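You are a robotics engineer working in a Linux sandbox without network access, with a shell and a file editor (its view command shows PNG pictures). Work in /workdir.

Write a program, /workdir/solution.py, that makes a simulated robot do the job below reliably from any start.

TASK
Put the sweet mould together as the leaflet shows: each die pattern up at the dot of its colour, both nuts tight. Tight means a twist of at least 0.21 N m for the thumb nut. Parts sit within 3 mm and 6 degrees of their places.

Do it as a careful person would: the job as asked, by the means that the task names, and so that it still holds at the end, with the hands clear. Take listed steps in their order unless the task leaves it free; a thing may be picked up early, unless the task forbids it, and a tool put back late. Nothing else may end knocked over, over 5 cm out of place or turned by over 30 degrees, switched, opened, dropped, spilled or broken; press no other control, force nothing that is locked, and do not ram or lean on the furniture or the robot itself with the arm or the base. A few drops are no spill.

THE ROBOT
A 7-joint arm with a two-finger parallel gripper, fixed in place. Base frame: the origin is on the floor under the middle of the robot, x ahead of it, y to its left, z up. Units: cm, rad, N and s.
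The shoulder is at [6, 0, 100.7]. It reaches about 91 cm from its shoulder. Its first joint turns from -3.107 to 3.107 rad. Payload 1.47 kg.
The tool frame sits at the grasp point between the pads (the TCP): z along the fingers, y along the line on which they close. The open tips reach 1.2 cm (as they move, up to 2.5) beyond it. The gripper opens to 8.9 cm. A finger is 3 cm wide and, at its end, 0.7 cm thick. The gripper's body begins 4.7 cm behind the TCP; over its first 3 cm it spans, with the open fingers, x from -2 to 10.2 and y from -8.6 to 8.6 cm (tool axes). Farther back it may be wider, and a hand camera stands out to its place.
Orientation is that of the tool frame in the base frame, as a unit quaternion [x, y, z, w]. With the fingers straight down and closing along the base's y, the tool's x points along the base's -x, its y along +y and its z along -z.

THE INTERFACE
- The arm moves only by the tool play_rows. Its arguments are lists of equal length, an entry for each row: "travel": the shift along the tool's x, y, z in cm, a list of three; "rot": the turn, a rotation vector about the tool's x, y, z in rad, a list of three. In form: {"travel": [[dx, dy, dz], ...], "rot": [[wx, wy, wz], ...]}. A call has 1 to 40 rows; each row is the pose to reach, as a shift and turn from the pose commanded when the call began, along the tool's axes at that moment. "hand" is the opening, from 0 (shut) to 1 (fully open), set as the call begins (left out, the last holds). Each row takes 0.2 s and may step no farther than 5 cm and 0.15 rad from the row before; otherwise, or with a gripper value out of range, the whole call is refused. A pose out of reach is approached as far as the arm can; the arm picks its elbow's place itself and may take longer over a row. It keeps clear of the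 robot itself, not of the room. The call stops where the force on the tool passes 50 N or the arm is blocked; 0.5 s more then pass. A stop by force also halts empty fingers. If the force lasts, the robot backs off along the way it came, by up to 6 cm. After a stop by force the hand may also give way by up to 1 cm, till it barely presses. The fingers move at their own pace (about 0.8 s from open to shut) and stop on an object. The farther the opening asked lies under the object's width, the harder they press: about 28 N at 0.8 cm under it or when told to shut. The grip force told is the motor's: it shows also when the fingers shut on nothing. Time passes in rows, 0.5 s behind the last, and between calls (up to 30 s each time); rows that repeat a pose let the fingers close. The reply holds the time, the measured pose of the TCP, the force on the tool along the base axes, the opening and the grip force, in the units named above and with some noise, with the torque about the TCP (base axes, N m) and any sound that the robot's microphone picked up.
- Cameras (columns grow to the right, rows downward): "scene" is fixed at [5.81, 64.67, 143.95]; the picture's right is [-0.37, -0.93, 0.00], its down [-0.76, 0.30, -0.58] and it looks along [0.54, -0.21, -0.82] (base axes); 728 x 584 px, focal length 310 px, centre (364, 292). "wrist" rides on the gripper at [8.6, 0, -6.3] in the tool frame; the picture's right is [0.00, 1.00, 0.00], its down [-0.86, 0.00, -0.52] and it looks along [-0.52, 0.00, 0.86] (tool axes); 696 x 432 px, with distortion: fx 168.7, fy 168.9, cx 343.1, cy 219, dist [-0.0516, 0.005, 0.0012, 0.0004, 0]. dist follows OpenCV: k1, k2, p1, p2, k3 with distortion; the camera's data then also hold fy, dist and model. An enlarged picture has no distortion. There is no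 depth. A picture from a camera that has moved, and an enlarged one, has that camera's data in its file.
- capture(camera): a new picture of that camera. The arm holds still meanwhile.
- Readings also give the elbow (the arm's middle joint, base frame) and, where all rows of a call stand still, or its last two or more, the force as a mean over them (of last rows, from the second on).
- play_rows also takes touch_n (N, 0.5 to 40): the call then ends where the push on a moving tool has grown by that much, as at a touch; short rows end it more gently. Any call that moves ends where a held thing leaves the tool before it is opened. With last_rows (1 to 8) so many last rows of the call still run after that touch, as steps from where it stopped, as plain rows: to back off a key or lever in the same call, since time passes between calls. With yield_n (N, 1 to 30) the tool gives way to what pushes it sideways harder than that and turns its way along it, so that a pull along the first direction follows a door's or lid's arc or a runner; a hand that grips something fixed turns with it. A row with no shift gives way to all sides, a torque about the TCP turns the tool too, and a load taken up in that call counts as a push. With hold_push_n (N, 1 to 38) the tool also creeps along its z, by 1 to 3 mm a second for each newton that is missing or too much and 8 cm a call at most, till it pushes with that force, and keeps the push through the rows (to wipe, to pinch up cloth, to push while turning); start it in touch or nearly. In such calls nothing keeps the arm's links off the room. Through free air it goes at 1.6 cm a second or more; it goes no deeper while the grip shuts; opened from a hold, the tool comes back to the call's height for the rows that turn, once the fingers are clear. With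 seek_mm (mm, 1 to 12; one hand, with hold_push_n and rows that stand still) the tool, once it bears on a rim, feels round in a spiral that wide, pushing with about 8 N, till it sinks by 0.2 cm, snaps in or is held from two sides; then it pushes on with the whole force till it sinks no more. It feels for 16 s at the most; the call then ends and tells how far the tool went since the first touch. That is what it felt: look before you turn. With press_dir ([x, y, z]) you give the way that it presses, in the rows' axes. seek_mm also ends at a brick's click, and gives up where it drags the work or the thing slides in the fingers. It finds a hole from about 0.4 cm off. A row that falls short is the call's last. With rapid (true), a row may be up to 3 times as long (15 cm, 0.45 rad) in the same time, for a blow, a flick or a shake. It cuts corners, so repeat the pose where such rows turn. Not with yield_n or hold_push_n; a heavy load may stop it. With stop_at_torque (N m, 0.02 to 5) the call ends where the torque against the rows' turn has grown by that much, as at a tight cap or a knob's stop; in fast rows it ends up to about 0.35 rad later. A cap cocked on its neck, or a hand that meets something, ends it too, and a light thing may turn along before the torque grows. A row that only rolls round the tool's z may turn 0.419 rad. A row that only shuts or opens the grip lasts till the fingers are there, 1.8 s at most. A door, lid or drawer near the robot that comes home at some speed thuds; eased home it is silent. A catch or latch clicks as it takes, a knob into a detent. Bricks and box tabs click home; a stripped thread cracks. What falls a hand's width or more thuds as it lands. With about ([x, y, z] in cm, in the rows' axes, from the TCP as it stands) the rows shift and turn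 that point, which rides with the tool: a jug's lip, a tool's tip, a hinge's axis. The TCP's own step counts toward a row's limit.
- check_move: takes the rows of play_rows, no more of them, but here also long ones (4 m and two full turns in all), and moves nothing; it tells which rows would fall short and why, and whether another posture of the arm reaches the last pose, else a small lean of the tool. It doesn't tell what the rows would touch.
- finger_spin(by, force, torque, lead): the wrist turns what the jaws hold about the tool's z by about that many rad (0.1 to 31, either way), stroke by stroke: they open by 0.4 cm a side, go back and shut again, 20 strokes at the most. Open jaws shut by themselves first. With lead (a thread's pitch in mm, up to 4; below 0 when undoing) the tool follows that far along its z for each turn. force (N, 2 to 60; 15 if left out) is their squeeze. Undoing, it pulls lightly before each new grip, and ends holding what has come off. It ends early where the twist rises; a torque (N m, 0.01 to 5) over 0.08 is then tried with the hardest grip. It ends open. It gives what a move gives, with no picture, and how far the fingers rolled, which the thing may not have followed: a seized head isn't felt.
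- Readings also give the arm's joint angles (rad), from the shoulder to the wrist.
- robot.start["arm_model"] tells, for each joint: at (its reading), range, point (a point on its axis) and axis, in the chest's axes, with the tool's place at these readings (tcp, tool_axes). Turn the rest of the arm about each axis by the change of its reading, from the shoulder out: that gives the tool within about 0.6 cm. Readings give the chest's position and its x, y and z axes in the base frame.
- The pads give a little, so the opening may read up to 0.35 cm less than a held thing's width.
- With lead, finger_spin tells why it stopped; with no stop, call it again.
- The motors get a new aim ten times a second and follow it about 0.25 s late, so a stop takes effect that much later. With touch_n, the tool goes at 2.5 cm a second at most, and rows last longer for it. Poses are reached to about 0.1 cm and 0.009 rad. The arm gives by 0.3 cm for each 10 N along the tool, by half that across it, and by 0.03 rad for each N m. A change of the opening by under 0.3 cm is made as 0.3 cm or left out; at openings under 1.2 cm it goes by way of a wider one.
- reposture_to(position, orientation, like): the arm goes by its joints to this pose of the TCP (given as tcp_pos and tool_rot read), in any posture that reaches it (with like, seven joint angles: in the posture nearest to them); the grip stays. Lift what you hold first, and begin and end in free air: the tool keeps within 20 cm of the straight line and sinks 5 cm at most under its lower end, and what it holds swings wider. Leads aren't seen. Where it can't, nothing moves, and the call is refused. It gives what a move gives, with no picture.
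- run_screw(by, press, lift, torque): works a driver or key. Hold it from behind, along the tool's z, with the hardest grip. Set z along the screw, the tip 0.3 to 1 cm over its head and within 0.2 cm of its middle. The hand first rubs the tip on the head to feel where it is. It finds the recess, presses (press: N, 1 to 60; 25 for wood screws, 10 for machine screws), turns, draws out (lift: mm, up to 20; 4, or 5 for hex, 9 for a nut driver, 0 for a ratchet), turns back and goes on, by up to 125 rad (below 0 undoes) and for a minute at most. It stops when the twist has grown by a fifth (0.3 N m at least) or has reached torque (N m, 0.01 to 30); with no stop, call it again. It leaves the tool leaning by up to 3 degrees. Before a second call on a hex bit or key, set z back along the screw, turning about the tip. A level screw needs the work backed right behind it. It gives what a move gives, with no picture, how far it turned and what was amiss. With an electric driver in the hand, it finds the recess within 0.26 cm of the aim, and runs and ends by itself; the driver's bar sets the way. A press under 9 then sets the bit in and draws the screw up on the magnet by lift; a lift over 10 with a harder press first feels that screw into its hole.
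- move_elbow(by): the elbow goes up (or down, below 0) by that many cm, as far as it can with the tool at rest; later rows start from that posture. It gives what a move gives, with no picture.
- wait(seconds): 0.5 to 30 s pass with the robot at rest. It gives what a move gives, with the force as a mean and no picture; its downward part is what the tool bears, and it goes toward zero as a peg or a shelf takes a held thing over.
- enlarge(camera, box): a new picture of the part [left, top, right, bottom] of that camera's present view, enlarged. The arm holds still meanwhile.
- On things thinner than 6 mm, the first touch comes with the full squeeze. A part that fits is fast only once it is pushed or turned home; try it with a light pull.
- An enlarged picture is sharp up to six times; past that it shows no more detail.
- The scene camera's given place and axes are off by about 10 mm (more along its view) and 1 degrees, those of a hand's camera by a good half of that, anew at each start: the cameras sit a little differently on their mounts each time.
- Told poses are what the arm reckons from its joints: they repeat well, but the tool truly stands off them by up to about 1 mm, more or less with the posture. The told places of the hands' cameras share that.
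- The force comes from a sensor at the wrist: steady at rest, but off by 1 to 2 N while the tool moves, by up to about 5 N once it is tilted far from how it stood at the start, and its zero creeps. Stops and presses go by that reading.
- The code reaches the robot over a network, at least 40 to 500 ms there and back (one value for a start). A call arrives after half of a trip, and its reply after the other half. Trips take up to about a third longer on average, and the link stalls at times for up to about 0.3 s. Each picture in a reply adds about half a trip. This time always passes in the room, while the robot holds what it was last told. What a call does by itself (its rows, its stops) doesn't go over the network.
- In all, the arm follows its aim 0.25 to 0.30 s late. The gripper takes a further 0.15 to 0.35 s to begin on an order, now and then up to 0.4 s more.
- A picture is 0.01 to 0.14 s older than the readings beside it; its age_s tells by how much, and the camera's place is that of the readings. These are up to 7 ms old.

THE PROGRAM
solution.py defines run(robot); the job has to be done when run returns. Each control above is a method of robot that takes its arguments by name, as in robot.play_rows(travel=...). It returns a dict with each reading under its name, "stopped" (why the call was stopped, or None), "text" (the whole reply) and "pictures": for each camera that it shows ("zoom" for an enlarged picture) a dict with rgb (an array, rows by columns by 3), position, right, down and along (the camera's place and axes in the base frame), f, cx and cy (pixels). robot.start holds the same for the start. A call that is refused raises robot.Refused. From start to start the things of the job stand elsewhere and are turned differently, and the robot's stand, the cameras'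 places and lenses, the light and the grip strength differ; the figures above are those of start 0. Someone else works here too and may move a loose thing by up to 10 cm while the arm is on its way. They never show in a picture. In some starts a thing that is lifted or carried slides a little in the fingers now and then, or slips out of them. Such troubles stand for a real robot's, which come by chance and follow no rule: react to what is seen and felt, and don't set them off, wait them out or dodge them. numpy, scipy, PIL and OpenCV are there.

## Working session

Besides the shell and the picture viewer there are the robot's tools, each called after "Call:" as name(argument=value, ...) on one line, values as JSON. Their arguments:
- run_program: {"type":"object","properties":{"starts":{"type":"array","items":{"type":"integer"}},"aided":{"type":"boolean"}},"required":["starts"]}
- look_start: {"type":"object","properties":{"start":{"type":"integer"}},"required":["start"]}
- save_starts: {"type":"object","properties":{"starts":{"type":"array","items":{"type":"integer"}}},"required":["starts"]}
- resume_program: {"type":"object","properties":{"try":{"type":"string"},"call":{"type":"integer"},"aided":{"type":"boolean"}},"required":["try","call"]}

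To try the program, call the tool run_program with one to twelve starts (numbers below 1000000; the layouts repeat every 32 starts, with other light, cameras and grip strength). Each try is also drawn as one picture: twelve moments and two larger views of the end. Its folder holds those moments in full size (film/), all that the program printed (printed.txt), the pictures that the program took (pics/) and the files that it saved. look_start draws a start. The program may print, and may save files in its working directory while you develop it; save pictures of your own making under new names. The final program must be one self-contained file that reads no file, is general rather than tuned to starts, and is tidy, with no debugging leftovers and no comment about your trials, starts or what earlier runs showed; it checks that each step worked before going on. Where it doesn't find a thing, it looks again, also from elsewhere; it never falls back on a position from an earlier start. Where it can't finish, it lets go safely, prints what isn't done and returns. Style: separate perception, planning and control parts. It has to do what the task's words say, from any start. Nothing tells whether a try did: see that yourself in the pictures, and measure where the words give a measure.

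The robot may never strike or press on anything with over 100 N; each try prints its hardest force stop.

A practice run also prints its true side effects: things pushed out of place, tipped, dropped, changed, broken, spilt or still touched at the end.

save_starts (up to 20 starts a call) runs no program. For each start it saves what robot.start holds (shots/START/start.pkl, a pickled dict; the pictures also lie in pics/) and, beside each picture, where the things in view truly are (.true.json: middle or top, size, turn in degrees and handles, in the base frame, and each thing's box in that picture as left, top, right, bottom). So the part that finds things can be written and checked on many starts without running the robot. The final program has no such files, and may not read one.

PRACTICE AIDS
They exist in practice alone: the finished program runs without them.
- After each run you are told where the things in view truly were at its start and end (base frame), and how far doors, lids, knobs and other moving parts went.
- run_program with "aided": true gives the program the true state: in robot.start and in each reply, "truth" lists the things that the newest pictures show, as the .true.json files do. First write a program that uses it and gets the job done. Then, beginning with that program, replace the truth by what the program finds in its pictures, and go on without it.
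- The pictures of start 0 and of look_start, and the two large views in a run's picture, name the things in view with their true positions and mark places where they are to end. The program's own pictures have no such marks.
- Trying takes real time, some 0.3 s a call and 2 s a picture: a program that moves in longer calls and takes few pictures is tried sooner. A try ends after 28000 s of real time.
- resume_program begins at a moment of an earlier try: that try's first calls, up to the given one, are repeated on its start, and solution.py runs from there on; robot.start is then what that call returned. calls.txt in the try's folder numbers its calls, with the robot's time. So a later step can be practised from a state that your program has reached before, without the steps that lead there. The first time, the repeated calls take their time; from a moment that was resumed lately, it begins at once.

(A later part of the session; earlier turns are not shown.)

```bash
cd /workdir && cat src/e_job.py
```

```text
# =============================================================================
# The job
# =============================================================================

KIT = [(DIE, colour) for colour in HUES] + [(PLATE, None)] + 2 * [(NUT, None)] + 3 * [(PUSHER, None)]
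ATTEMPTS = 12
THREAD_PITCH, THREAD_LENGTH = 0.125, 0.75
TIGHT = 0.21                    # N m


class Mover:
    """Takes the hand from place to place along planned routes."""

    def __init__(self, arm, planner):
        self.arm, self.planner = arm, planner

    def route_to(self, goal, opening, load=None):
        by_joint = -self.arm.reading["joint angles"][6]
        twist = by_joint + wrap(self.planner.twist(self.arm.aim) - by_joint)
        return self.planner.route(self.arm.aim, twist, goal, max(opening, self.arm.width), load)

    def go_over(self, goal, opening):
        """Brings the empty hand to the goal, or as close above it as is safe without looking."""
        for _ in range(2):
            if self.is_wound_up():
                self.unwind(goal)
            route = self.route_to(goal, opening)
            if route[0].p[2] > self.arm.aim.p[2] + 0.5:
                self.arm.follow(route[:1], 2.5)
            self.arm.follow(route[1:], opening=opening)
            if not self.is_wound_up():
                break

    def is_wound_up(self):
        """Whether the elbow has swung out or the wrist has flipped over, which leads joints to their limits."""
        joints = self.arm.reading["joint angles"]
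        return abs(joints[0] - self.planner.azimuth(self.arm.aim.p)) > 0.8 or joints[5] < 0 or abs(joints[4]) > 2.3

    def unwind(self, goal):
        """Takes the arm back to its usual posture, high over the table and facing the goal."""
        planner, start = self.planner, self.arm.aim
        azimuth, twist = planner.azimuth(goal.p), planner.twist(goal)
        clear = start.moved(max(0, planner.world.table_z + 16 - start.p[2]) * UP)
        here, there = (planner.station(planner.azimuth(pose.p), 44).p + 8 * UP for pose in (start, goal))
        self.arm.play(line(start, clear, 2.0) + line(clear, Pose(here, start.R), 2.5))
        self.arm.reposture(Pose(there, tool_rotation(azimuth + twist)), [azimuth, 0, 0, 1.8, 0, 1.5, -twist])

    def carry_over(self, goal, load):
        route = self.route_to(goal, 0, load)
        self.arm.follow(route[:1], 1.0)
        self.arm.follow(route[1:], 1.6)


class Scout:
    """Looks round, and keeps what is known of the world up to date."""

    def __init__(self, world, planner, mover, camera):
        self.world, self.planner, self.mover, self.camera = world, planner, mover, camera
        self.in_order = None    # an overhead view and the loose parts' places, when they last all stood on the table

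    def look_down(self, azimuth, radius=45):
        self.mover.go_over(self.planner.station(azimuth, radius), 0)
        return self.camera.tiles()

    def top_view(self, tiles, table_z):
        eye = tiles[0].camera.p
        return overhead(tiles, table_z, eye + 6 * unit((eye - self.planner.shoulder) * (1, 1, 0)), 56)

    def find_base(self):
        world, ahead = self.world, self.planner.azimuth(self.mover.arm.pose.p)
        for azimuth in np.clip(ahead + np.array([0, 0.6, -0.6, -1.2, 1.2, 1.8, -1.8]), -2.3, 2.3):
            tiles = self.look_down(azimuth)
            for table_z in world.table_z + np.array([0, -2, 2, -4, 4, -6.5, 6]):
                if base := find_block(BASE, self.top_view(tiles, table_z), table_z):
                    world.base, world.table_z = base, base.pose.p[2]
                    return
        raise Mishap("the mould's base is nowhere to be seen")

    def measure_base(self):
        """Finds the leaflet, then the base exactly and the camera's mount with it; gives the dots' colours."""
        world, base = self.world, self.world.base
        for offset in (0, 0.3, -0.3):
            tiles = self.look_down(self.planner.azimuth(base.middle) + offset)
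            top = self.top_view(tiles, world.table_z)
            locate(base, top, [], 1.5)
            world.leaflet = find_leaflet(top, base, [base])
            if world.leaflet:
                break
        views = [self.camera.look_at(base.skin, 2.5)]
        across = wrap(base.pose.yaw - self.planner.azimuth(base.middle), np.pi)
        side = across if abs(across) > 1 else np.copysign(np.pi / 2, across)
        studs = base.pose.apply([(x, 0, BASE.height) for x in STUDS])
        near, far = sorted(studs, key=lambda stud: side * self.planner.azimuth(stud))
        for target, twist, tilt in ((base.middle, side, -0.35), (near, side, 0), (base.middle, 0, 0),
                                    (far, -side, 0), (base.middle, -side, -0.35)):
            self.mover.go_over(self.planner.viewpoint(target, twist, tilt, 14), 0)
            views.append(self.camera.look_at(base.skin, 2.5))
        if not calibrate(base, views, []):
            raise Mishap("the base can't be measured")
        self.camera.adopt(views[0].mount)
        world.table_z = base.pose.p[2]
        world.footholds += list(base.pose.apply(box_corners(BASE.boxes)[0, ::2]))
        if world.leaflet:
            for tile in tiles:
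                tile.mount = self.camera.mount
            world.leaflet.pose.p[2] = world.table_z
            fit(world.leaflet, tiles, ON_TABLE, [base], (0.7, 0.4, 0.2))
            world.footholds += list(world.leaflet.pose.apply([(-15, 0, 0), (15, 0, 0)]))
        return dot_colours(base, views)

    def missing(self):
        kinds = list(KIT)
        for part in self.world.fitted + self.world.loose:
            kinds.remove(part.kind)
        return kinds

    def survey(self):
        """Finds the parts that stand on the table anew, from as many places as that takes."""
        world, found = self.world, []
        world.loose = []
        fixed, needs_plate = world.things(), (PLATE, None) in self.missing()
        for count, offset in enumerate((0.3, -0.3, 0, -0.75, 0.75)):
            top = self.top_view(self.look_down(self.planner.azimuth(world.base.middle) + offset), world.table_z)
            plate = needs_plate and find_block(PLATE, top, world.table_z, fixed)
            plates = [plate] if plate else []
            found += plates + find_round_parts(top, world.table_z, fixed + plates)
            world.loose = []
            for part in sorted(found, key=lambda part: -part.score):
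                if (part.kind in self.missing() and not overlaps(part, world.loose)
                        and abs(world.base.pose.undo(part.middle)[0]) < 55):
                    world.loose.append(part)
            if count and not self.missing():
                break
        world.footholds += [part.pose.p for part in world.loose]

    def inspect(self, guess, top):
        """Looks at a round part from several sides; gives it as it truly lies, or None."""
        along = wrap(heading(guess.pose.R[:, 2]) - self.planner.azimuth(guess.middle), np.pi)
        views, twists = [top], along + np.pi / 2 * np.arange(-2, 3)
        for twist in twists[abs(twists) < MOST_TWIST]:
            self.mover.go_over(self.planner.viewpoint(guess.middle, twist, -0.15, 13), 0)
            views.append(self.camera.look_at(guess.skin, 3.5))
        return identify(guess, views, self.world.things(), self.world.table_z)

    def guesses_for(self, kind, top, spots):
        """Where a round part may lie, going by the spots at which the table has changed."""
        world = self.world
        for spot in spots:
            guess = find_stray(Thing(kind[0], ORIGIN, kind[1]), without(top, world.things()), spot, world.table_z)
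            if guess.score > 0.33:
                yield guess

    def find_fallen(self, top, wanted):
        """Finds out how the round parts lie that have moved since the table was last in order.
        One of them may have dropped straight into the place where it is wanted."""
        world, (before, places) = self.world, self.in_order
        moved = [part for part in world.loose
                 if part.shape is not PLATE and np.linalg.norm(places - part.middle, axis=1).min() > 0.5]
        world.loose = [part for part in world.loose if part not in moved]
        world.loose += [part for guess in moved if (part := self.inspect(guess, top))]
        spots = changed_spots(top, before, world.table_z)
        spots = spots[(np.linalg.norm(spots - world.base.middle, axis=1) < 45)
                      & (np.linalg.norm((spots - self.planner.shoulder)[:, :2], axis=1) > 30)]
        if world.leaflet:
            tops = top.on_level(top.project(spots), world.table_z + PUSHER.height)
            spots = spots[~hidden(tops, top.camera.p, [world.leaflet])]
        for kind in [kind for kind in self.missing() if kind[0] is not PLATE]:
            guesses = itertools.chain([wanted] * (wanted.kind == kind), self.guesses_for(kind, top, spots[:6]))
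            for part in itertools.chain((self.inspect(guess, top) for guess in guesses), moved):
                if part and part.kind == kind and not overlaps(part, world.loose):
                    world.loose.append(part)
                    break

    def refresh(self, wanted):
        """Checks from above that the loose parts are where they were, and looks for them again if not."""
        world = self.world
        top = self.top_view(self.look_down(self.planner.azimuth(world.base.middle), 36), world.table_z)
        shown = [part for part in world.loose if share_in_sight(part, top, world.things(but=part)) > 0.6]
        if self.missing() or not all(locate(part.at(part.pose), top, world.things(but=part), 0.4) for part in shown):
            self.survey()
            if self.in_order:
                self.find_fallen(top, wanted)
        if not self.missing() and all(abs(part.pose.p[2] - world.table_z) < 0.3 for part in world.loose):
            self.in_order = top, np.array([part.middle for part in world.loose])

    def finds(self, part, reach, leeway):
        """Takes a close look at a loose part, and corrects its pose if it is there within the leeway."""
        view, seen = self.camera.look_at(part.skin, reach + 0.6), part.at(part.pose)
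        others = self.world.things(but=part)
        found = locate(seen, view, others, reach) and np.linalg.norm(seen.middle - part.middle) < leeway
        if found:
            part.pose = seen.pose
        return found

    def measure(self, part):
        """Where a close look shows a part that should be at its pose; None if it doesn't show."""
        view, seen = self.camera.look_at(part.skin, 1.0), part.at(part.pose)
        others = self.world.things(but=part)
        across = view.tool.R[:, 1]
        snap(seen, view, shift_grid(0.25 * across, UP, 0.8), others)
        fit(seen, [view], np.diag([0.01, 0.01, 1, 0, 0, 0.01]) + np.pad(0.1 * np.outer(across, across), (0, 3)), others)
        return seen if is_there(seen, view, others) else None

    def sees_seated(self, part):
        seen = self.measure(part)
        return seen and np.linalg.norm(seen.middle - part.middle) < 0.3


class Fitter:
    """Picks parts up, sets them into their places and screws the nuts down."""

    def __init__(self, robot):
        self.arm, self.world = Arm(robot), World()
        shoulder = np.add(robot.start["chest position"], robot.start["arm_model"]["point"][1])
        self.camera, self.planner = Camera(robot, self.arm), Planner(self.world, shoulder)
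        self.mover = Mover(self.arm, self.planner)
        self.scout = Scout(self.world, self.planner, self.mover, self.camera)
        self.hold = self.held = self.in_hand = None

    def descend_to(self, tool):
        self.arm.settle(tool.moved((self.arm.aim.p[2] - tool.p[2]) * UP))
        if self.arm.feel_down(self.arm.pose.p[2] - tool.p[2], 4, 0.5):
            raise Mishap("the fingers met something on their way down")
        self.arm.check_arrival()

    def grip(self, part, hold):
        self.arm.set_opening(0)
        if abs(self.arm.width - hold.width) > 0.5:
            self.arm.set_opening(hold.opening)
            raise Mishap("the fingers didn't get hold of it")
        self.hold, self.held, self.in_hand = hold, part, self.arm.pose.inverse() * part.pose

    def pick(self, part, transfer):
        arm, hold = self.arm, transfer.hold
        self.mover.go_over(part.pose * transfer.grasp, hold.opening)
        for clearance in (lift_needed(part.pose * transfer.grasp, grown(hold.boxes, 3, 0.7), part.skin), 0):
            if not self.scout.finds(part, 1.2, 0.7):
                raise Mishap("it isn't where it was")
            self.descend_to((part.pose * transfer.grasp).moved(clearance * UP))
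        self.grip(part, hold)
        if self.scout.finds(part, 0.5, 0.45):
            self.in_hand = arm.pose.inverse() * part.pose

    def check_grip(self):
        if abs(self.arm.width - self.hold.width) > 0.5:
            raise Mishap("it has slipped")
        self.held.pose = self.arm.pose * self.in_hand

    def line_up(self, goal):
        """Brings the held part straight over the goal, by looking at it."""
        arm, part = self.arm, self.held
        entry = max(0, lift_needed(goal, grown(part.shape.boxes, 0.7, 0), self.world.skin(but=part)))
        for _ in range(3):
            view = self.camera.look_at(np.vstack([part.skin, part.at(goal).skin]), 1.5)
            self.check_grip()
            if not locate_in_hand(part, view, self.world.things(but=part)):
                raise Mishap("it can't be made out in the fingers")
            self.in_hand = arm.pose.inverse() * part.pose
            level = np.cross(part.pose.R[:, 2], UP) * (part.pose.lean > 0.02)
            spin = wrap(goal.yaw - part.pose.yaw) * (part.shape is PLATE)
            shift = goal.p + (entry + 0.4) * UP - part.pose.p
            if np.linalg.norm(shift * (1, 1, 0.25)) < 0.09 and abs(spin) < 0.006 and not level.any():
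                return
            arm.settle(part.pose.moved(shift, level + spin * UP) * self.in_hand.inverse())
            self.check_grip()

    def set_down(self, goal):
        """Lowers the held part till it bears, and lets go if it is then at the goal."""
        arm, part = self.arm, self.held
        for _ in range(3):
            self.line_up(goal)
            hover = part.pose.p[2]
            arm.feel_down(hover - goal.p[2] + 0.3, 4, 0.12)
            self.check_grip()
            if part.pose.p[2] - goal.p[2] > 0.15:
                arm.feel_round(10)
                self.check_grip()
            if part.pose.p[2] - goal.p[2] < 0.15:
                arm.set_opening(self.hold.opening)
                part.pose, self.held = goal, None
                return
            arm.rise(hover - part.pose.p[2])
        raise Mishap("it doesn't go into its place")

    def transport(self, part, transfer):
        self.pick(part, transfer)
        self.mover.carry_over(transfer.goal * transfer.grasp, part)
        self.check_grip()
        self.set_down(transfer.goal)

    def seat(self, part, goal):
        """Brings an upright part to the goal, and checks it there; False if the hand has no way to."""
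        if np.linalg.norm(part.pose.p - goal.p) < 0.25:
            part.pose = goal
            self.mover.go_over(self.planner.viewpoint(part.middle, 0, 0, 6), FULL_OPENING)
        elif transfer := self.planner.transfer(part, goal):
            self.transport(part, transfer)
            self.arm.rise(3.5)
        else:
            return False
        if not self.scout.sees_seated(part):
            raise Mishap("it doesn't sit in its place")
        return True

    def put_down(self):
        """Lowers what is held till it bears, and lets go."""
        arm, part, self.held = self.arm, self.held, None
        part.pose = arm.pose * self.in_hand
        arm.feel_down(part.skin[:, 2].min() - self.world.table_z + 0.4, 5, 0.2)
        arm.set_opening(max(arm.width, self.hold.width) + 1.4)

    def turn_up(self, part, transfer):
        """Brings a tipped part to a free spot, where it is looked for anew."""
        self.mover.go_over(part.pose * transfer.grasp, transfer.hold.opening)
        self.descend_to(part.pose * transfer.grasp)
        self.grip(part, transfer.hold)
        self.mover.carry_over(transfer.goal * transfer.grasp, part)
        self.put_down()
        self.world.loose.remove(part)

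    def let_go(self):
        """Frees the hand after a mishap: a held part is set down on the table first."""
        arm, part = self.arm, self.held
        if part and arm.width > 0.5:
            part.pose = arm.pose * self.in_hand
            with suppress(Mishap, StopIteration):
                self.mover.carry_over(next(self.planner.free_spots(part)) * self.in_hand.inverse(), part)
        if part and arm.width > 0.5:
            self.put_down()
        self.held = None

    def install(self, wanted):
        """Brings a part to the pose of wanted; first stands it up or moves it within reach, if need be."""
        world, planner = self.world, self.planner
        for _ in range(5):
            self.scout.refresh(wanted)
            parts = sorted((part for part in world.loose if part.kind == wanted.kind),
                           key=lambda part: np.linalg.norm(part.middle - wanted.middle))
            if not parts:
                raise Mishap("it can't be found")
            if tipped := [part for part in world.loose if part.pose.lean > 0.01]:
                if transfer := planner.righting(tipped[0]):
                    self.turn_up(tipped[0], transfer)
                    continue
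            for part in parts:
                if part.pose.lean < 0.01 and self.seat(part, wanted.pose):
                    world.loose.remove(part)
                    world.fitted.append(part)
                    return part
            if parts[0] in tipped or not (transfer := planner.relocation(parts[0])):
                break
            self.transport(parts[0], transfer)
        raise Mishap("the hand can't get at it")

    def grip_nut(self, nut, hold, twist):
        """Grips the nut in line with its stud; gives the torque reading of the free hand."""
        self.arm.roll(self.planner.twist(self.arm.aim) - twist, 0.4)
        self.arm.settle(self.planner.on_nut(nut, hold, twist))
        zero = self.arm.torque(3)
        self.arm.set_opening(0)
        if abs(self.arm.width - hold.width) > 0.4:
            self.arm.set_opening(hold.opening)
            raise Mishap("the nut isn't between the fingers")
        return zero

    def run_down(self, nut, hold, seat, high, low):
        """Turns the nut, stroke by stroke, till it resists."""
        arm = self.arm
        for _ in range(int(60 / (high - low))):
            self.grip_nut(nut, hold, high)
            sink = min(THREAD_PITCH * (high - low) / (2 * np.pi), nut.pose.p[2] - seat.p[2])
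            stop = arm.roll(high - low, 0.3, sink, stop_at_torque=0.12)
            nut.pose = nut.pose.moved(-sink * (high - self.planner.twist(arm.pose)) / (high - low) * UP)
            arm.set_opening(hold.opening)
            if stop:
                return

    def tighten(self, nut, hold, high):
        """Turns the nut on in small steps; gives the twist that it took."""
        zero, twists = self.grip_nut(nut, hold, high), [0, 0]
        while len(twists) < 32 and np.mean(twists[-2:]) < 1.35 * TIGHT:
            self.arm.roll(0.035, 0.1)
            twists.append(self.arm.torque() - zero)
        self.arm.set_opening(hold.opening)
        return np.convolve(twists, (0.5, 0.5), "valid").max()

    def screw_down(self, nut, seat):
        """Screws a nut that sits on its stud down to its seat on the plate, till it is tight."""
        hold = holds_for(NUT)[1]
        high, low = self.planner.stroke_range(nut, hold)
        for margin in (1.15, 1.1, 1.0):
            start = self.planner.on_nut(nut, hold, high)
            self.mover.go_over(start, hold.opening)
            self.descend_to(start)
            self.run_down(nut, hold, seat, high, low)
            twist = self.tighten(nut, hold, high)
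            self.arm.rise(3.5)
            if seen := self.scout.measure(nut):
                nut.pose = nut.pose.moved((max(seen.pose.p[2], seat.p[2]) - nut.pose.p[2]) * UP)
                if nut.pose.p[2] - seat.p[2] < 0.15 and twist > margin * TIGHT:
                    return
        raise Mishap("it doesn't get tight")


class Job:
    """The leaflet's steps in their order, each tried again after a mishap."""

    def __init__(self, robot):
        self.fitter, self.troubles = Fitter(robot), (Mishap, robot.Refused)
        self.world, self.scout = self.fitter.world, self.fitter.scout

    def step(self, name, action, *arguments):
        self.fitter.planner.whim = 0.0
        for attempt in range(ATTEMPTS):
            try:
                return action(*arguments)
            except self.troubles as trouble:
                print(f"{name}: {trouble}")
                with suppress(*self.troubles):
                    self.fitter.let_go()
                self.world.loose, self.fitter.planner.whim = [], min(2.0, 0.3 * attempt)
        raise Mishap(f"{name}, and the steps after it")

    def place(self, x, z):
        return self.world.base.pose * Pose((x, 0, z))

    def assemble(self):
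        install, floor = self.fitter.install, BASE.height - POCKET_DEPTH
        self.step("finding the base", self.scout.find_base)
        colours = self.step("measuring the base", self.scout.measure_base)
        for x, colour in zip(POCKETS, colours):
            self.step(f"fitting the {colour} die", install, Thing(DIE, self.place(x, floor), colour))
        self.step("fitting the plate", install, Thing(PLATE, self.place(0, BASE.height)))
        for count, x in enumerate(STUDS, 1):
            seat = self.place(x, BASE.height + PLATE.height)
            nut = self.step(f"putting on thumb nut {count}", install, Thing(NUT, seat.moved(THREAD_LENGTH * UP)))
            self.step(f"tightening thumb nut {count}", self.fitter.screw_down, nut, seat)
        for count, x in enumerate(POCKETS, 1):
            self.step(f"fitting pusher {count}", install, Thing(PUSHER, self.place(x, floor + DIE.height)))

    def withdraw(self):
        planner = self.fitter.planner
        with suppress(*self.troubles):
            self.fitter.mover.go_over(planner.station(planner.azimuth(self.fitter.arm.pose.p), 40), 0)


def run(robot):
    job = Job(robot)
    try:
        job.assemble()
        print("Done: the mould is put together.")
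    except Mishap as mishap:
        print(f"Not done: {mishap}.")
    job.withdraw()
```

```bash
cd /workdir && cat src/z_dev.py src/z_drop.py; cat tmp/sm.sh tmp/dr.sh; ls; ls runs 2>/dev/null | tail -5
```

```text
# ---- dev only ----
import inspect, time, pickle, traceback
np.set_printoptions(precision=3, suppress=True, linewidth=200)
LOG = open('log.txt', 'w')
def log(*a): print(*a, file=LOG, flush=True)
ALLN = {DIE: 'die', PLATE: 'plate', NUT: 'thumb nut', PUSHER: 'pusher', BASE: 'base', LEAFLET: 'leaflet'}
DBG = dict(n=0, truth=None, arm=None, views=[])
def callers(): return [f.function for f in inspect.stack(0)[2:8]]
def overlay(view, things, others=()):
    im = np.clip(view.image[:, :, ::-1] * 1.2, 0, 255).astype(np.uint8)
    for t in things:
        for u in view.project(visible_edges(t, view, others)[0]):
            if np.abs(u).max() < 5000: cv2.circle(im, (int(round(u[0] * 8)), int(round(u[1] * 8))), 8, (255, 0, 0), -1, cv2.LINE_AA, 3)
    return im
def truth_of(thing):
    T = [t for t in DBG['truth'] or [] if ALLN[thing.shape].split()[-1] in t['name']]
    if not T: return ''
    t = min(T, key=lambda t: np.linalg.norm(thing.middle - t['centre']))
    return 'truth-err %s tilt %s' % (np.round(thing.middle - t['centre'], 2), t['tilt'])
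_is_there = is_there
def is_there(thing, view, others=()):
    ok = _is_there(thing, view, others); c = callers()
    if not any(x.startswith('find_') for x in c):
        tag = [x for x in c if x[0] != '<' and x not in ('locate', 'locate_in_hand', 'wrapped')][0]
        if (tag != 'refresh' or not ok) and 'locate_in_hand' not in c:
            DBG['n'] += 1; name = 'd%03d_%s_%s.jpg' % (DBG['n'], tag, ALLN[thing.shape].split()[-1])
            cv2.imwrite(name, overlay(view, [thing], others))
            log('  see', name, 'OK' if ok else 'NO', '%.2f' % thing.score, thing.middle, 'lean %.3f' % thing.pose.lean, truth_of(thing))
    return ok
_play = Arm.play
def play(self, poses, opening=None, **options):
    stop = _play(self, poses, opening, **options); r = self.reading
    snd = [l for l in r['text'].split('\n') if 'sound' in l or 'hear' in l]
    if stop or options or snd or opening is not None and len(poses) == 1:
        log('  play', [x for x in callers() if x != 'wrapped'][:2], 't', r['t'], self.pose.p, 'F', r['ft_force'], 'Tz', r['wrist_torque'][2], 'w', r['width'], 'g', r['finger_force'], 'q7', r['joint angles'][6], (stop or '')[:70], snd)
    return stop
Arm.play = play
def traced(cls, name, after=None):
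    f = getattr(cls, name)
    def wrapped(self, *a, **k):
        t0 = time.process_time(); log(name, 't', DBG['arm'].reading['t'], *[ALLN[x.shape] + str(x.middle) for x in a if isinstance(x, Thing)])
        try: r = f(self, *a, **k)
        except Mishap as e: log(name, 'MISHAP', e); raise
        if after: log(' ', name, 'cpu %.1f' % (time.process_time() - t0), after(self, r, *a))
        return r
    setattr(cls, name, wrapped)
traced(Scout, 'find_base', lambda s, r: (s.world.base.pose.p, s.world.base.score))
traced(Scout, 'measure_base', lambda s, r: (r, s.world.base.pose.p, s.world.base.pose.yaw, s.camera.mount.p, Rotation.from_matrix(s.camera.mount.R).as_rotvec(), s.camera.on_tool.p, s.world.leaflet and (s.world.leaflet.pose.p, s.world.leaflet.score)))
traced(Scout, 'survey', lambda s, r: ' '.join('%s%s:%.2f' % (p.colour or ALLN[p.shape], np.round(p.middle[:2], 1), p.score) for p in s.world.loose))
traced(Planner, 'transfer', lambda s, r, part, *a: r and 'w %.1f open %.1f twists %.2f %.2f reach %.1f' % (r.hold.width, r.hold.opening, s.twist(part.pose * r.grasp), s.twist(r.goal * r.grasp), s.reach_left(part.pose * r.grasp)))
traced(Planner, 'stroke_range', lambda s, r, *a: r)
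traced(Fitter, 'pick', lambda s, r, *a: s.in_hand.p)
traced(Fitter, 'line_up', lambda s, r, goal: (s.in_hand.p, s.held.pose.p - goal.p))
_settle = Arm.settle
def settle(self, target):
    errs = []; f = Arm.follow
    def g(s, *a, **k): f(s, *a, **k); errs.append('%.2f' % np.linalg.norm((s.pose.p - target.p)[:2]))
    Arm.follow = g
    try: _settle(self, target)
    finally: Arm.follow = f
    log('  settle', *errs)
Arm.settle = settle
_lih = locate_in_hand
def locate_in_hand(part, view, others):
    tool = view.tool; before = tool.inverse() * part.pose; ok = _lih(part, view, others); after = tool.inverse() * part.pose
    _is_there(part, view, others); DBG['n'] += 1; name = 'd%03d_inhand.jpg' % DBG['n']; cv2.imwrite(name, overlay(view, [part], others))
    log('  see', name, 'OK' if ok else 'NO', '%.2f' % part.score, part.middle, 'lean %.3f' % part.pose.lean, truth_of(part))
    log('  inhand change', after.p - before.p, Rotation.from_matrix(after.R @ before.R.T).as_rotvec())
    return ok
traced(Fitter, 'tighten', lambda s, r, *a: r); traced(Planner, 'route', lambda s, r, st, tw, goal, op, load=None: load and 'n %d top %.1f bow %.1f' % (len(r), max(p.p[2] for p in r) - st.p[2], np.linalg.norm((r[len(r) // 2].p - (st.p + goal.p) / 2)[:2])))
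traced(Fitter, 'set_down'); traced(Fitter, 'install'); traced(Fitter, 'screw_down'); traced(Fitter, 'let_go')
_init = Arm.__init__
def init(self, robot): _init(self, robot); DBG['arm'] = self
Arm.__init__ = init
class Spy:
    def __init__(s, r): s.r = r
    def __getattr__(s, k):
        a = getattr(s.r, k)
        if k != 'enlarge': return a
        def f(**kw):
            r = a(**kw); DBG['truth'] = r.get('truth'); return r
        return f
_run = run
def run(robot):
    try: _run(Spy(robot))
    except Exception: log(traceback.format_exc()); raise
    log('end t', DBG['arm'].reading['t'], 'cpu', time.process_time())
traced(Planner, 'righting', lambda s, r, part: r and 'lean %.2f -> %.2f at %s w %.1f open %.1f toollean %.2f %.2f twists %.2f %.2f' % (part.pose.lean, r.goal.lean, r.goal.p, r.hold.width, r.hold.opening, np.pi - (part.pose * r.grasp).lean, np.pi - (r.goal * r.grasp).lean, s.twist(part.pose * r.grasp), s.twist(r.goal * r.grasp)))
traced(Fitter, 'turn_up')
_follow = Arm.follow
def follow(self, poses, *a, **k):
    try: _follow(self, poses, *a, **k)
    except Mishap as e:
        if "didn't get" in str(e): log('  SHORT', self.pose.p, poses[-1].p, self.reading['joint angles'], self.reading['text'].split('\n')[-2:])
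        raise
Arm.follow = follow
def dump(tag, obj):
    DBG['n'] += 1; name = 'd%03d_%s' % (DBG['n'], tag); pickle.dump(obj, open(name + '.pkl', 'wb')); return name
def V(v): return dict(image=np.uint8(np.clip(v.image + .5, 0, 255)), told=(v.told.p, v.told.R), mount=(v.mount.p, v.mount.R), focal=v.focal, centre=v.centre, tool=(v.tool.p, v.tool.R), opening=v.opening, valid=v.valid)
def TH(t): return (ALLN[t.shape], t.pose.p, t.pose.R, t.colour)
_changed = changed_spots
def changed_spots(top, before, table_z):
    r = _changed(top, before, table_z); name = dump('changes', dict(top=V(top), before=V(before), z=table_z, truth=DBG['truth']))
    im = np.uint8(top.image[:, :, ::-1]).copy()
    for k, u in enumerate(top.project(r)): cv2.putText(im, str(k), (int(u[0]), int(u[1])), 0, .7, (255, 0, 0), 2)
    cv2.imwrite(name + '.jpg', im); log('  changes', name, *np.round(r[:5, :2], 1))
    return r
_fs = find_stray
def find_stray(*a):
    r = _fs(*a); log('   stray', r.middle, '%.2f' % r.score); return r
_bf = best_fit
def best_fit(*a):
    r = _bf(*a); DBG['score'] = r.score; return r
_identify = identify
def identify(guess, views, others, table_z):
    name = dump('identify', dict(guess=TH(guess), views=[V(v) for v in views], others=[TH(o) for o in others], z=table_z, truth=DBG['truth']))
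    t0 = time.process_time(); r = _identify(guess, views, others, table_z)
    log('  identify', name, 'cpu %.1f' % (time.process_time() - t0), 'guess', guess.middle, '%.2f lean %.0f' % (guess.score, np.degrees(guess.pose.lean)), '->', r and '%s %.2f lean %.0f %s' % (r.middle, DBG['score'], np.degrees(r.pose.lean), truth_of(r)) or 'NO %.2f ' % DBG['score'] + truth_of(guess))
    ims = [overlay(v, [r or guess], others) for v in views[1:]]
    cv2.imwrite(name + '.jpg', np.hstack([cv2.resize(i, (int(i.shape[1] * 300 / i.shape[0]), 300)) for i in ims]))
    return r
_relief = relief
def relief(die, view):
    r = _relief(die, view)
    if r[1] > .3: log('    relief lean %.0f: %.2f facing %.2f' % (np.degrees(die.pose.lean), *r))
    return r
_rep = Arm.reposture
def reposture(self, *a):
    q = self.reading['joint angles']; p = self.pose.p; _rep(self, *a); log('UNWIND', p, q, '->', self.reading['joint angles'], self.reading['stopped'])
Arm.reposture = reposture
JL = open('joints.txt', 'w')
_play2 = Arm.play
def play(self, poses, opening=None, **options):
    stop = _play2(self, poses, opening, **options); r = self.reading; p = self.pose; d = p.p - (6, 0, 0); az = heading(d); q = r['joint angles']
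    print('%6.1f %-26s az %5.2f r %4.1f z %5.1f tw %5.2f lean %4.2f | q1-az %5.2f q2 %5.2f q3 %5.2f q4 %5.2f q5 %5.2f q6 %5.2f q7 %5.2f elbow %s' % (r['t'], '/'.join([x for x in callers() if x not in ('wrapped', 'follow', 'play', 'g')][:2]), az, np.hypot(*d[:2]), p.p[2], wrap(p.yaw - az), np.pi - p.lean, q[0] - az, *q[1:], r['elbow']), file=JL, flush=True)
    return stop
Arm.play = play
# ---- dev only: drops parts on purpose ----
RNG = np.random.default_rng(int(time.time())); DROPPED = {}
_carry = Mover.carry_over
def carry_over(self, goal, load):
    key = (load.kind, len(self.planner.world.fitted))
    if load.shape in DROP_SHAPES and 'seat' in callers() and DROPPED.get(key, 0) < 1:
        DROPPED[key] = DROPPED.get(key, 0) + 1
        route = self.route_to(goal, 0, load); w = self.planner.world
        rel = self.arm.aim.inverse() * load.pose
        fine = [q for a, b in zip(route, route[1:]) for q in line(a, b, .3)]
        near = [k for k, q in enumerate(fine) if np.isfinite(lift_needed(q * rel, load.shape.boxes * (.8, .8, 1), w.base.skin))]
        k = RNG.integers(near[0], len(fine) - 1)
        self.arm.follow(route[:1], 1.0); self.arm.follow(fine[:k:5] + [fine[k]], 1.6)
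        log('DROP', ALLN[load.shape], w.base.pose.undo((self.arm.pose * rel).p), 'goal', w.base.pose.undo((goal * rel).p))
        self.arm.play([self.arm.aim] * 3, self.arm.width + 1.2); self.arm.rise(4); self.arm.set_opening(0)
        raise Mishap('dropped on purpose')
    _carry(self, goal, load)
Mover.carry_over = carry_over
DROP_SHAPES = (NUT, PUSHER)
#!/bin/bash
# summary of a run number
for d in /workdir/runs/$1_start*; do echo "== $(basename $d) $(tail -1 $d/log.txt | cut -c1-60) g=$(grep "'set_opening', 'pick'" $d/log.txt | head -1 | sed 's/.* g //' | cut -d' ' -f1)"; grep -E "NO |MISHAP|Traceback|Error|left the|\['.*\]$" $d/log.txt | grep -v "\[\]$" | cut -c1-${2:-150} | head -${3:-14}; done
#!/bin/bash
for d in /workdir/runs/$1_start*; do echo == $(basename $d) $(tail -1 $d/log.txt); grep -E "DROP|identify d|righting cpu|^(install|screw_down) MISHAP|SHORT|Error" $d/log.txt | sed -E 's/identify (d[0-9]+)_identify cpu [0-9.]+ guess \[[^]]*\]/\1/; s/-> \[[^]]*\]/->/; s/the arm was stopped: stopped in row [0-9]+: //; s/; the commanded.*//; s/ +/ /g' | cut -c1-${2:-140}; done
__pycache__
build.sh
pics
runs
shots
solution.py
src
src_v1
start0
tmp
032_start138
032_start139
032_start140
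032_start142
032_start143
```

```bash
cd /workdir && ls runs/032_start135 | head -80; tail -60 runs/032_start135/log.txt | head -0; grep -n "MISHAP\|SHORT" runs/032_start135/log.txt | head; n=$(grep -n "MISHAP" runs/032_start135/log.txt | head -1 | cut -d: -f1); sed -n "$((n-32)),$((n+6))p" runs/032_start135/log.txt | cut -c1-240
```

```text
calls.txt
d001_measure_base_base.jpg
d002_calibrate_base.jpg
d003_calibrate_base.jpg
d004_calibrate_base.jpg
d005_calibrate_base.jpg
d006_calibrate_base.jpg
d007_calibrate_base.jpg
d008_finds_die.jpg
d009_finds_die.jpg
d010_finds_die.jpg
d011_inhand.jpg
d012_inhand.jpg
d013_measure_die.jpg
d014_finds_die.jpg
d015_finds_die.jpg
d016_finds_die.jpg
d017_inhand.jpg
d018_inhand.jpg
d019_measure_die.jpg
d020_finds_die.jpg
d021_finds_die.jpg
d022_finds_die.jpg
d023_inhand.jpg
d024_inhand.jpg
d025_measure_die.jpg
d026_finds_plate.jpg
d027_finds_plate.jpg
d028_finds_plate.jpg
d029_inhand.jpg
d030_inhand.jpg
d031_changes.jpg
d031_changes.pkl
d032_changes.jpg
d032_changes.pkl
d033_changes.jpg
d033_changes.pkl
d034_changes.jpg
d034_changes.pkl
d035_changes.jpg
d035_changes.pkl
d036_changes.jpg
d036_changes.pkl
d037_changes.jpg
d037_changes.pkl
d038_changes.jpg
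d038_changes.pkl
d039_changes.jpg
d039_changes.pkl
d040_changes.jpg
d040_changes.pkl
d041_changes.jpg
d041_changes.pkl
film
film.png
joints.txt
log.txt
pics
printed.txt
solution.py
153:  SHORT [41.469 37.565 82.532] [42.139 37.315 83.092] [0.569, 0.356, 0.271, 2.028, -0.182, 0.78, 1.754] ['chest position: [-0.0, 0.02, 100.7]', 'chest axes: [[1.0, 0.0, 0.0], [0.0, 1.0, 0.0], [0.0, 0.0, 1.0]]']
154:install MISHAP the arm didn't get where it was sent
172:install MISHAP it can't be found
190:install MISHAP it can't be found
208:install MISHAP it can't be found
226:install MISHAP it can't be found
244:install MISHAP it can't be found
262:install MISHAP it can't be found
280:install MISHAP it can't be found
298:install MISHAP it can't be found
  see d025_measure_die.jpg OK 0.84 [46.216 33.308 76.982] lean 0.000 truth-err [ 0.12 -0.09 -0.02] tilt 0
install t 222.6 plate[42.307 37.195 78.232]
route t 222.6
  route cpu 0.1 None
transfer t 229.4 plate[27.923 30.432 75.432]
  transfer cpu 0.4 w 5.4 open 6.8 twists -1.66 -1.58 reach 35.0
pick t 229.4 plate[27.923 30.432 75.432]
route t 229.4
  route cpu 0.1 None
  see d026_finds_plate.jpg OK 0.91 [27.998 30.464 75.432] lean 0.000 truth-err [ 0.1  -0.04 -0.07] tilt 0
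  settle 0.06
  play ['play', 'feel_down'] t 241.8 [27.94  30.46  79.886] F [0.2, -0.3, -0.1] Tz 0.0 w 6.83 g 0.1 q7 1.674  []
  see d027_finds_plate.jpg OK 0.86 [27.951 30.445 75.432] lean 0.000 truth-err [ 0.05 -0.06 -0.07] tilt 0
  settle 0.05
  play ['play', 'feel_down'] t 246.4 [27.89  30.41  76.696] F [0.1, -0.3, -0.1] Tz 0.01 w 6.83 g 0.1 q7 1.749  []
  play ['play', 'set_opening'] t 248.6 [27.87  30.4   76.696] F [-0.6, -0.7, 0.6] Tz 0.11 w 5.4 g 28.0 q7 1.751  []
  see d028_finds_plate.jpg OK 0.81 [27.912 30.386 75.432] lean 0.000 truth-err [ 0.01 -0.11 -0.07] tilt 0
  pick cpu 0.7 [0.043 0.012 2.774]
route t 248.6 plate[27.912 30.386 75.432]
  route cpu 1.5 n 12 top 8.7 bow 0.7
set_down t 257.0
line_up t 257.0
  see d029_inhand.jpg OK 0.74 [42.324 37.141 84.198] lean 0.006 truth-err [ 0.02 -0.06 -0.  ] tilt 0
  inhand change [ 0.012  0.014 -0.029] [-0.002 -0.001  0.   ]
  settle 0.04
  see d030_inhand.jpg OK 0.76 [42.257 37.193 83.239] lean 0.007 truth-err [ 0.06 -0.11 -0.06] tilt 0
  inhand change [ 0.001 -0.001 -0.002] [-0.001  0.     0.   ]
  line_up cpu 0.9 (array([0.056, 0.025, 2.743]), array([-0.061, -0.005,  5.007]))
  play ['play', 'feel_down'] t 268.2 [42.249 37.205 79.872] F [0.3, 0.1, -0.8] Tz 0.03 w 5.4 g 28.0 q7 1.712 stopped in row 36: the force on the tool changed by as much as was ask []
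  play ['play', 'feel_round'] t 285.6 [42.139 37.315 79.592] F [5.1, -5.6, 7.8] Tz 0.24 w 5.4 g 27.9 q7 1.763  []
  play ['play', 'set_opening'] t 287.9 [42.129 37.305 79.592] F [0.1, 0.1, -0.1] Tz 0.01 w 6.83 g 0.1 q7 1.765  []
  SHORT [41.469 37.565 82.532] [42.139 37.315 83.092] [0.569, 0.356, 0.271, 2.028, -0.182, 0.78, 1.754] ['chest position: [-0.0, 0.02, 100.7]', 'chest axes: [[1.0, 0.0, 0.0], [0.0, 1.0, 0.0], [0.0, 0.0, 1.0]]']
install MISHAP the arm didn't get where it was sent
let_go t 289.7
install t 289.7 plate[42.307 37.195 78.232]
route t 289.7
  route cpu 0.1 None
survey t 296.0
route t 296.0
```

```bash
cd /workdir && grep -h "feel_round" runs/02[5-9]*/log.txt runs/03*/log.txt | cut -c1-220 | head -40; grep -c "feel_round" runs/02[5-9]*/log.txt runs/03*/log.txt | grep -v ":0"
```

```text
  play ['feel_round', 'set_down'] t 724.1 [51.336  0.936 83.454] F [0.0, -0.2, -0.3] Tz -0.01 w 2.92 g 27.5 q7 -1.534 stopped in row 12: it sank and bears again, or is held from two sides; []
  play ['feel_round', 'set_down'] t 1128.3 [51.078  6.215 84.432] F [-0.1, 0.3, 0.7] Tz 0.01 w 2.4 g 27.5 q7 -1.428 stopped in row 20: it sank and bears again, or is held from two sides; []
  play ['feel_round', 'set_down'] t 74.8 [20.577 58.788 79.476] F [0.0, -0.4, 1.2] Tz 0.01 w 3.57 g 27.8 q7 -0.916 stopped in row 20: it sank and bears again, or is held from two sides; []
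  play ['feel_round', 'set_down'] t 119.8 [24.447 54.952 79.421] F [-0.2, -0.2, 1.5] Tz 0.01 w 3.51 g 27.4 q7 2.161 stopped in row 12: it sank and bears again, or is held from two sides; []
  play ['feel_round', 'set_down'] t 159.3 [28.287 51.009 79.45 ] F [-0.3, -0.8, 1.8] Tz 0.01 w 3.6 g 27.5 q7 2.056 stopped in row 12: it sank and bears again, or is held from two sides; []
  play ['feel_round', 'set_down'] t 248.8 [16.959 62.39  83.315] F [1.4, 0.4, 0.2] Tz 0.02 w 2.96 g 27.7 q7 -1.138 stopped in row 20: it sank and bears again, or is held from two sides; []
  play ['play', 'feel_round'] t 309.2 [28.185 51.29  79.704] F [1.8, 0.9, 5.8] Tz 1.24 w 5.43 g 27.5 q7 -1.347  []
  play ['play', 'feel_round'] t 949.3 [24.177 55.369 84.197] F [-0.6, -0.7, 1.1] Tz -0.01 w 2.31 g 27.9 q7 -0.845 stopped in row 20: it sank and bears again, or is held from two sides; []
  play ['play', 'feel_round'] t 1008.3 [28.343 51.288 84.233] F [-1.5, -1.6, 9.5] Tz 0.02 w 2.4 g 27.7 q7 -1.037  []
  play ['play', 'feel_round'] t 77.0 [20.574 58.786 79.332] F [-0.7, -0.1, 1.6] Tz 0.01 w 3.57 g 27.5 q7 -0.955 stopped in row 20: it sank and bears again, or is held from two sides; []
  play ['play', 'feel_round'] t 167.5 [28.358 51.039 79.296] F [0.0, -0.6, 1.2] Tz 0.02 w 3.6 g 27.4 q7 2.142 stopped in row 11: it sank and bears again, or is held from two sides; []
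  play ['play', 'feel_round'] t 269.4 [28.228 51.237 80.507] F [-0.5, 1.6, -0.8] Tz 0.09 w 5.39 g 27.8 q7 -1.302 stopped in row 20: it sank and bears again, or is held from two sides; []
  play ['play', 'feel_round'] t 289.2 [46.179 33.383 79.753] F [-0.3, -0.5, 0.9] Tz 0.01 w 3.55 g 20.7 q7 -1.508 stopped in row 10: it sank and bears again, or is held from two sides; []
  play ['play', 'feel_round'] t 338.8 [42.142 37.352 80.086] F [0.2, 0.0, 0.5] Tz 0.04 w 5.4 g 21.1 q7 -1.396 stopped in row 20: it sank and bears again, or is held from two sides; []
  play ['play', 'feel_round'] t 1082.2 [38.177 41.177 83.995] F [-0.4, -1.7, 9.2] Tz 0.01 w 2.33 g 21.3 q7 -1.285  []
  play ['play', 'feel_round'] t 155.5 [35.11  44.483 79.478] F [-0.2, -0.1, 8.9] Tz -0.01 w 3.55 g 27.9 q7 1.874  []
  play ['play', 'feel_round'] t 797.2 [31.32  48.305 84.261] F [-1.6, -0.6, 0.3] Tz -0.01 w 2.42 g 27.7 q7 -1.182 stopped in row 13: it sank and bears again, or is held from two sides; []
  play ['play', 'feel_round'] t 851.6 [28.273 51.051 84.059] F [5.2, -0.7, 10.6] Tz 0.03 w 2.32 g 28.2 q7 2.066  []
  play ['play', 'feel_round'] t 121.6 [35.187 37.257 79.492] F [-0.3, 0.0, 1.1] Tz 0.0 w 3.56 g 24.6 q7 1.618 stopped in row 12: it sank and bears again, or is held from two sides; []
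  play ['play', 'feel_round'] t 168.7 [38.988 33.349 79.465] F [0.3, 0.4, 0.8] Tz -0.01 w 3.53 g 24.2 q7 1.449 stopped in row 20: it sank and bears again, or is held from two sides; []
  play ['play', 'feel_round'] t 494.5 [42.691 29.825 83.178] F [-0.5, 0.6, 0.1] Tz 0.01 w 2.97 g 23.7 q7 -1.749 stopped in row 20: it sank and bears again, or is held from two sides; []
  play ['play', 'feel_round'] t 720.5 [31.509 40.828 85.292] F [0.8, 1.7, 5.3] Tz -0.01 w 2.31 g 23.8 q7 1.92  []
  play ['play', 'feel_round'] t 80.0 [20.416 58.738 79.432] F [-0.4, 0.0, 1.6] Tz 0.0 w 3.56 g 27.4 q7 -0.86 stopped in row 12: it sank and bears again, or is held from two sides; []
  play ['play', 'feel_round'] t 292.6 [16.858 62.316 83.309] F [-0.3, 0.4, 0.2] Tz 0.01 w 2.95 g 27.6 q7 -0.873 stopped in row 20: it sank and bears again, or is held from two sides; []
  play ['play', 'feel_round'] t 543.0 [61.089 11.056 83.308] F [-1.0, -0.6, 0.1] Tz 0.01 w 3.01 g 27.7 q7 -1.539 stopped in row 20: it sank and bears again, or is held from two sides; []
  play ['play', 'feel_round'] t 178.7 [46.06  33.496 79.512] F [-0.5, -0.4, 1.2] Tz 0.01 w 3.55 g 21.1 q7 1.442 stopped in row 12: it sank and bears again, or is held from two sides; []
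  play ['play', 'feel_round'] t 192.9 [61.179 16.515 79.51 ] F [-0.6, -0.2, 1.3] Tz -0.01 w 3.55 g 28.2 q7 1.854 stopped in row 11: it sank and bears again, or is held from two sides; []
  play ['play', 'feel_round'] t 367.8 [61.144 26.957 83.363] F [-0.3, -0.4, -0.1] Tz -0.01 w 2.92 g 27.7 q7 -1.101 stopped in row 20: it sank and bears again, or is held from two sides; []
  play ['play', 'feel_round'] t 865.3 [34.764 51.777 84.068] F [-0.8, -0.6, 8.4] Tz -0.01 w 2.31 g 28.5 q7 1.824  []
  play ['play', 'feel_round'] t 110.5 [34.866 51.732 79.526] F [-0.1, 0.1, 0.8] Tz 0.0 w 3.59 g 27.6 q7 1.831 stopped in row 20: it sank and bears again, or is held from two sides; []
  play ['play', 'feel_round'] t 187.5 [61.138 15.853 79.403] F [-0.6, 0.1, 0.7] Tz 0.0 w 3.52 g 25.5 q7 1.946 stopped in row 20: it sank and bears again, or is held from two sides; []
  play ['play', 'feel_round'] t 207.5 [42.461 36.692 80.584] F [0.2, 0.0, 0.3] Tz 0.02 w 3.53 g 19.6 q7 1.691 stopped in row 20: it sank and bears again, or is held from two sides; []
  play ['play', 'feel_round'] t 157.7 [24.506 54.92  79.504] F [0.0, -0.1, -0.2] Tz 0.01 w 3.6 g 27.7 q7 -0.983 stopped in row 20: it sank and bears again, or is held from two sides; []
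  play ['play', 'feel_round'] t 334.8 [16.949 62.614 83.233] F [0.0, -0.7, -0.1] Tz 0.01 w 2.92 g 27.9 q7 -1.103 stopped in row 20: it sank and bears again, or is held from two sides; []
  play ['play', 'feel_round'] t 579.5 [31.9   47.677 83.431] F [0.8, 0.8, 0.0] Tz 0.0 w 2.96 g 27.6 q7 -1.206 stopped in row 12: it sank and bears again, or is held from two sides; []
  play ['play', 'feel_round'] t 268.1 [35.437 50.826 79.504] F [-0.1, 0.3, 0.4] Tz 0.0 w 3.52 g 27.4 q7 1.808 stopped in row 20: it sank and bears again, or is held from two sides; []
  play ['play', 'feel_round'] t 107.7 [38.364 41.    79.405] F [0.0, -0.4, 0.6] Tz 0.0 w 3.56 g 27.0 q7 1.677 stopped in row 20: it sank and bears again, or is held from two sides; []
  play ['play', 'feel_round'] t 285.6 [42.139 37.315 79.592] F [5.1, -5.6, 7.8] Tz 0.24 w 5.4 g 27.9 q7 1.763  []
  play ['play', 'feel_round'] t 188.3 [61.227 16.497 79.554] F [0.5, 0.9, 6.8] Tz 0.01 w 3.56 g 27.8 q7 1.812  []
  play ['play', 'feel_round'] t 606.6 [61.227  6.166 83.3  ] F [-2.0, 0.6, 0.9] Tz 0.0 w 2.92 g 28.4 q7 -1.6 stopped in row 20: it sank and bears again, or is held from two sides; []
runs/025_start38/log.txt:2
runs/025_start46/log.txt:4
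runs/026_start35/log.txt:3
runs/026_start46/log.txt:2
runs/027_start35/log.txt:1
runs/027_start39/log.txt:3
runs/027_start42/log.txt:2
runs/027_start46/log.txt:1
runs/027_start47/log.txt:4
runs/027_start78/log.txt:2
runs/028_start34/log.txt:1
runs/028_start39/log.txt:1
runs/028_start44/log.txt:2
runs/028_start73/log.txt:1
runs/031_start104/log.txt:1
runs/031_start98/log.txt:1
runs/032_start1/log.txt:1
runs/032_start110/log.txt:3
runs/032_start132/log.txt:1
runs/032_start135/log.txt:2
runs/032_start140/log.txt:2
runs/032_start143/log.txt:3
```

```bash
cd /workdir && awk '$1>255 && $1<300' runs/032_start135/joints.txt | cut -c1-200; grep -nE "^ *[0-9]+" runs/032_start135/calls.txt | awk '{print}' | sed -n '1,3p'; grep -E " (26[0-9]|27[0-9]|28[0-9]|29[0-2])\.[0-9]" runs/032_start135/calls.txt | cut -c1-260
```

```text
 257.0 carry_over/transport       az  0.80 r 52.0 z  85.4 tw -1.58 lean 0.00 | q1-az -0.30 q2  0.32 q3  0.32 q4  2.00 q5 -0.13 q6  0.85 q7  1.68 elbow [17.39, 8.0, 126.99]
 259.4 settle/settle              az  0.80 r 52.0 z  84.5 tw -1.58 lean 0.00 | q1-az -0.30 q2  0.33 q3  0.32 q4  2.00 q5 -0.14 q6  0.83 q7  1.68 elbow [17.72, 8.29, 126.79]
 268.2 feel_down/set_down         az  0.80 r 51.9 z  79.9 tw -1.58 lean 0.00 | q1-az -0.28 q2  0.42 q3  0.29 q4  2.03 q5 -0.18 q6  0.72 q7  1.71 elbow [19.59, 9.49, 125.4]
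 285.6 feel_round/set_down        az  0.80 r 51.9 z  79.6 tw -1.60 lean 0.04 | q1-az -0.23 q2  0.42 q3  0.25 q4  2.03 q5 -0.22 q6  0.71 q7  1.76 elbow [19.2, 10.09, 125.41]
 287.9 set_opening/set_down       az  0.80 r 51.9 z  79.6 tw -1.59 lean 0.04 | q1-az -0.23 q2  0.42 q3  0.25 q4  2.03 q5 -0.22 q6  0.71 q7  1.76 elbow [19.2, 10.09, 125.41]
 289.7 rise/seat                  az  0.81 r 51.7 z  82.5 tw -1.61 lean 0.03 | q1-az -0.25 q2  0.36 q3  0.27 q4  2.03 q5 -0.18 q6  0.78 q7  1.75 elbow [17.77, 9.19, 126.4]
 291.4 go_over/look_down          az  0.82 r 51.6 z  84.7 tw -1.61 lean 0.03 | q1-az -0.25 q2  0.32 q3  0.28 q4  2.01 q5 -0.16 q6  0.83 q7  1.74 elbow [16.98, 8.71, 126.99]
 296.0 go_over/look_down          az  0.80 r 36.0 z 103.9 tw  0.00 lean 0.54 | q1-az  0.08 q2 -0.84 q3 -0.07 q4  2.72 q5 -0.08 q6  0.72 q7  0.06 elbow [-5.39, -14.19, 124.22]
1:1 3.3 s play_rows
2:2 6.7 s play_rows
3:3 7.0 s enlarge
139 268.2 s play_rows
140 285.6 s play_rows
141 287.9 s play_rows
142 289.7 s play_rows
143 291.4 s play_rows
```

```bash
cd /workdir && ls runs/032_start142/film | head -20; grep -n "MISHAP\|SHORT\|thud" runs/032_start142/log.txt | head -8 | cut -c1-200; n=$(grep -n "MISHAP" runs/032_start142/log.txt | head -1 | cut -d: -f1); grep -n "^transfer\|transfer cpu\|route cpu.*top\|survey cpu\|measure_base cpu" runs/032_start142/log.txt | tail -22 | cut -c1-330; ls shots | head -50
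```

```text
00_0s.png
01_56s.png
02_118s.png
03_166s.png
04_258s.png
05_403s.png
06_613s.png
07_797s.png
08_983s.png
09_1193s.png
10_1517s.png
11_1883s.png
428:  play ['play', 'follow'] t 884.7 [47.418 52.215 89.396] F [-0.2, -0.4, -1.1] Tz -0.04 w 0.0 g 20.5 q7 -1.932 stopped in row 7: the held thing left the tool; the commanded pose is  ['heard: thud']
429:install MISHAP the arm was stopped: stopped in row 7: the held thing left the tool; the commanded pose is now the measured one
456:route MISHAP there is no free way for the hand
457:install MISHAP there is no free way for the hand
484:route MISHAP there is no free way for the hand
485:install MISHAP there is no free way for the hand
515:route MISHAP there is no free way for the hand
516:install MISHAP there is no free way for the hand
350:transfer t 756.6 pusher[50.034 39.817 76.735]
351:  transfer cpu 0.3 w 2.4 open 3.8 twists 1.10 1.03 reach 13.0
365:  route cpu 4.8 n 26 top 9.7 bow 3.0
380:transfer t 805.1 pusher[48.005 55.531 76.735]
381:  transfer cpu 0.7 None
382:transfer t 805.1 pusher[40.998 22.721 76.735]
383:  transfer cpu 0.1 w 2.4 open 3.8 twists 1.26 1.11 reach 30.5
397:  route cpu 5.2 n 31 top 7.1 bow 9.1
412:transfer t 852.4 pusher[48.005 55.531 76.735]
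413:  transfer cpu 0.8 None
427:  route cpu 2.3 n 22 top 15.0 bow 3.6
445:  survey cpu 6.1 
473:  survey cpu 7.3 
501:  survey cpu 9.1 
535:  survey cpu 8.9 
568:  survey cpu 9.2 
602:  survey cpu 8.5 
636:  survey cpu 7.6 
670:  survey cpu 7.4 
704:  survey cpu 7.0 
737:  survey cpu 6.6 
765:  survey cpu 6.4 
0
1
10
100
101
102
103
104
105
106
107
108
109
11
110
111
12
128
129
13
130
131
132
133
134
135
136
137
138
139
14
140
141
142
143
15
162
163
164
166
167
171
172
175
2
3
4
5
6
7
```

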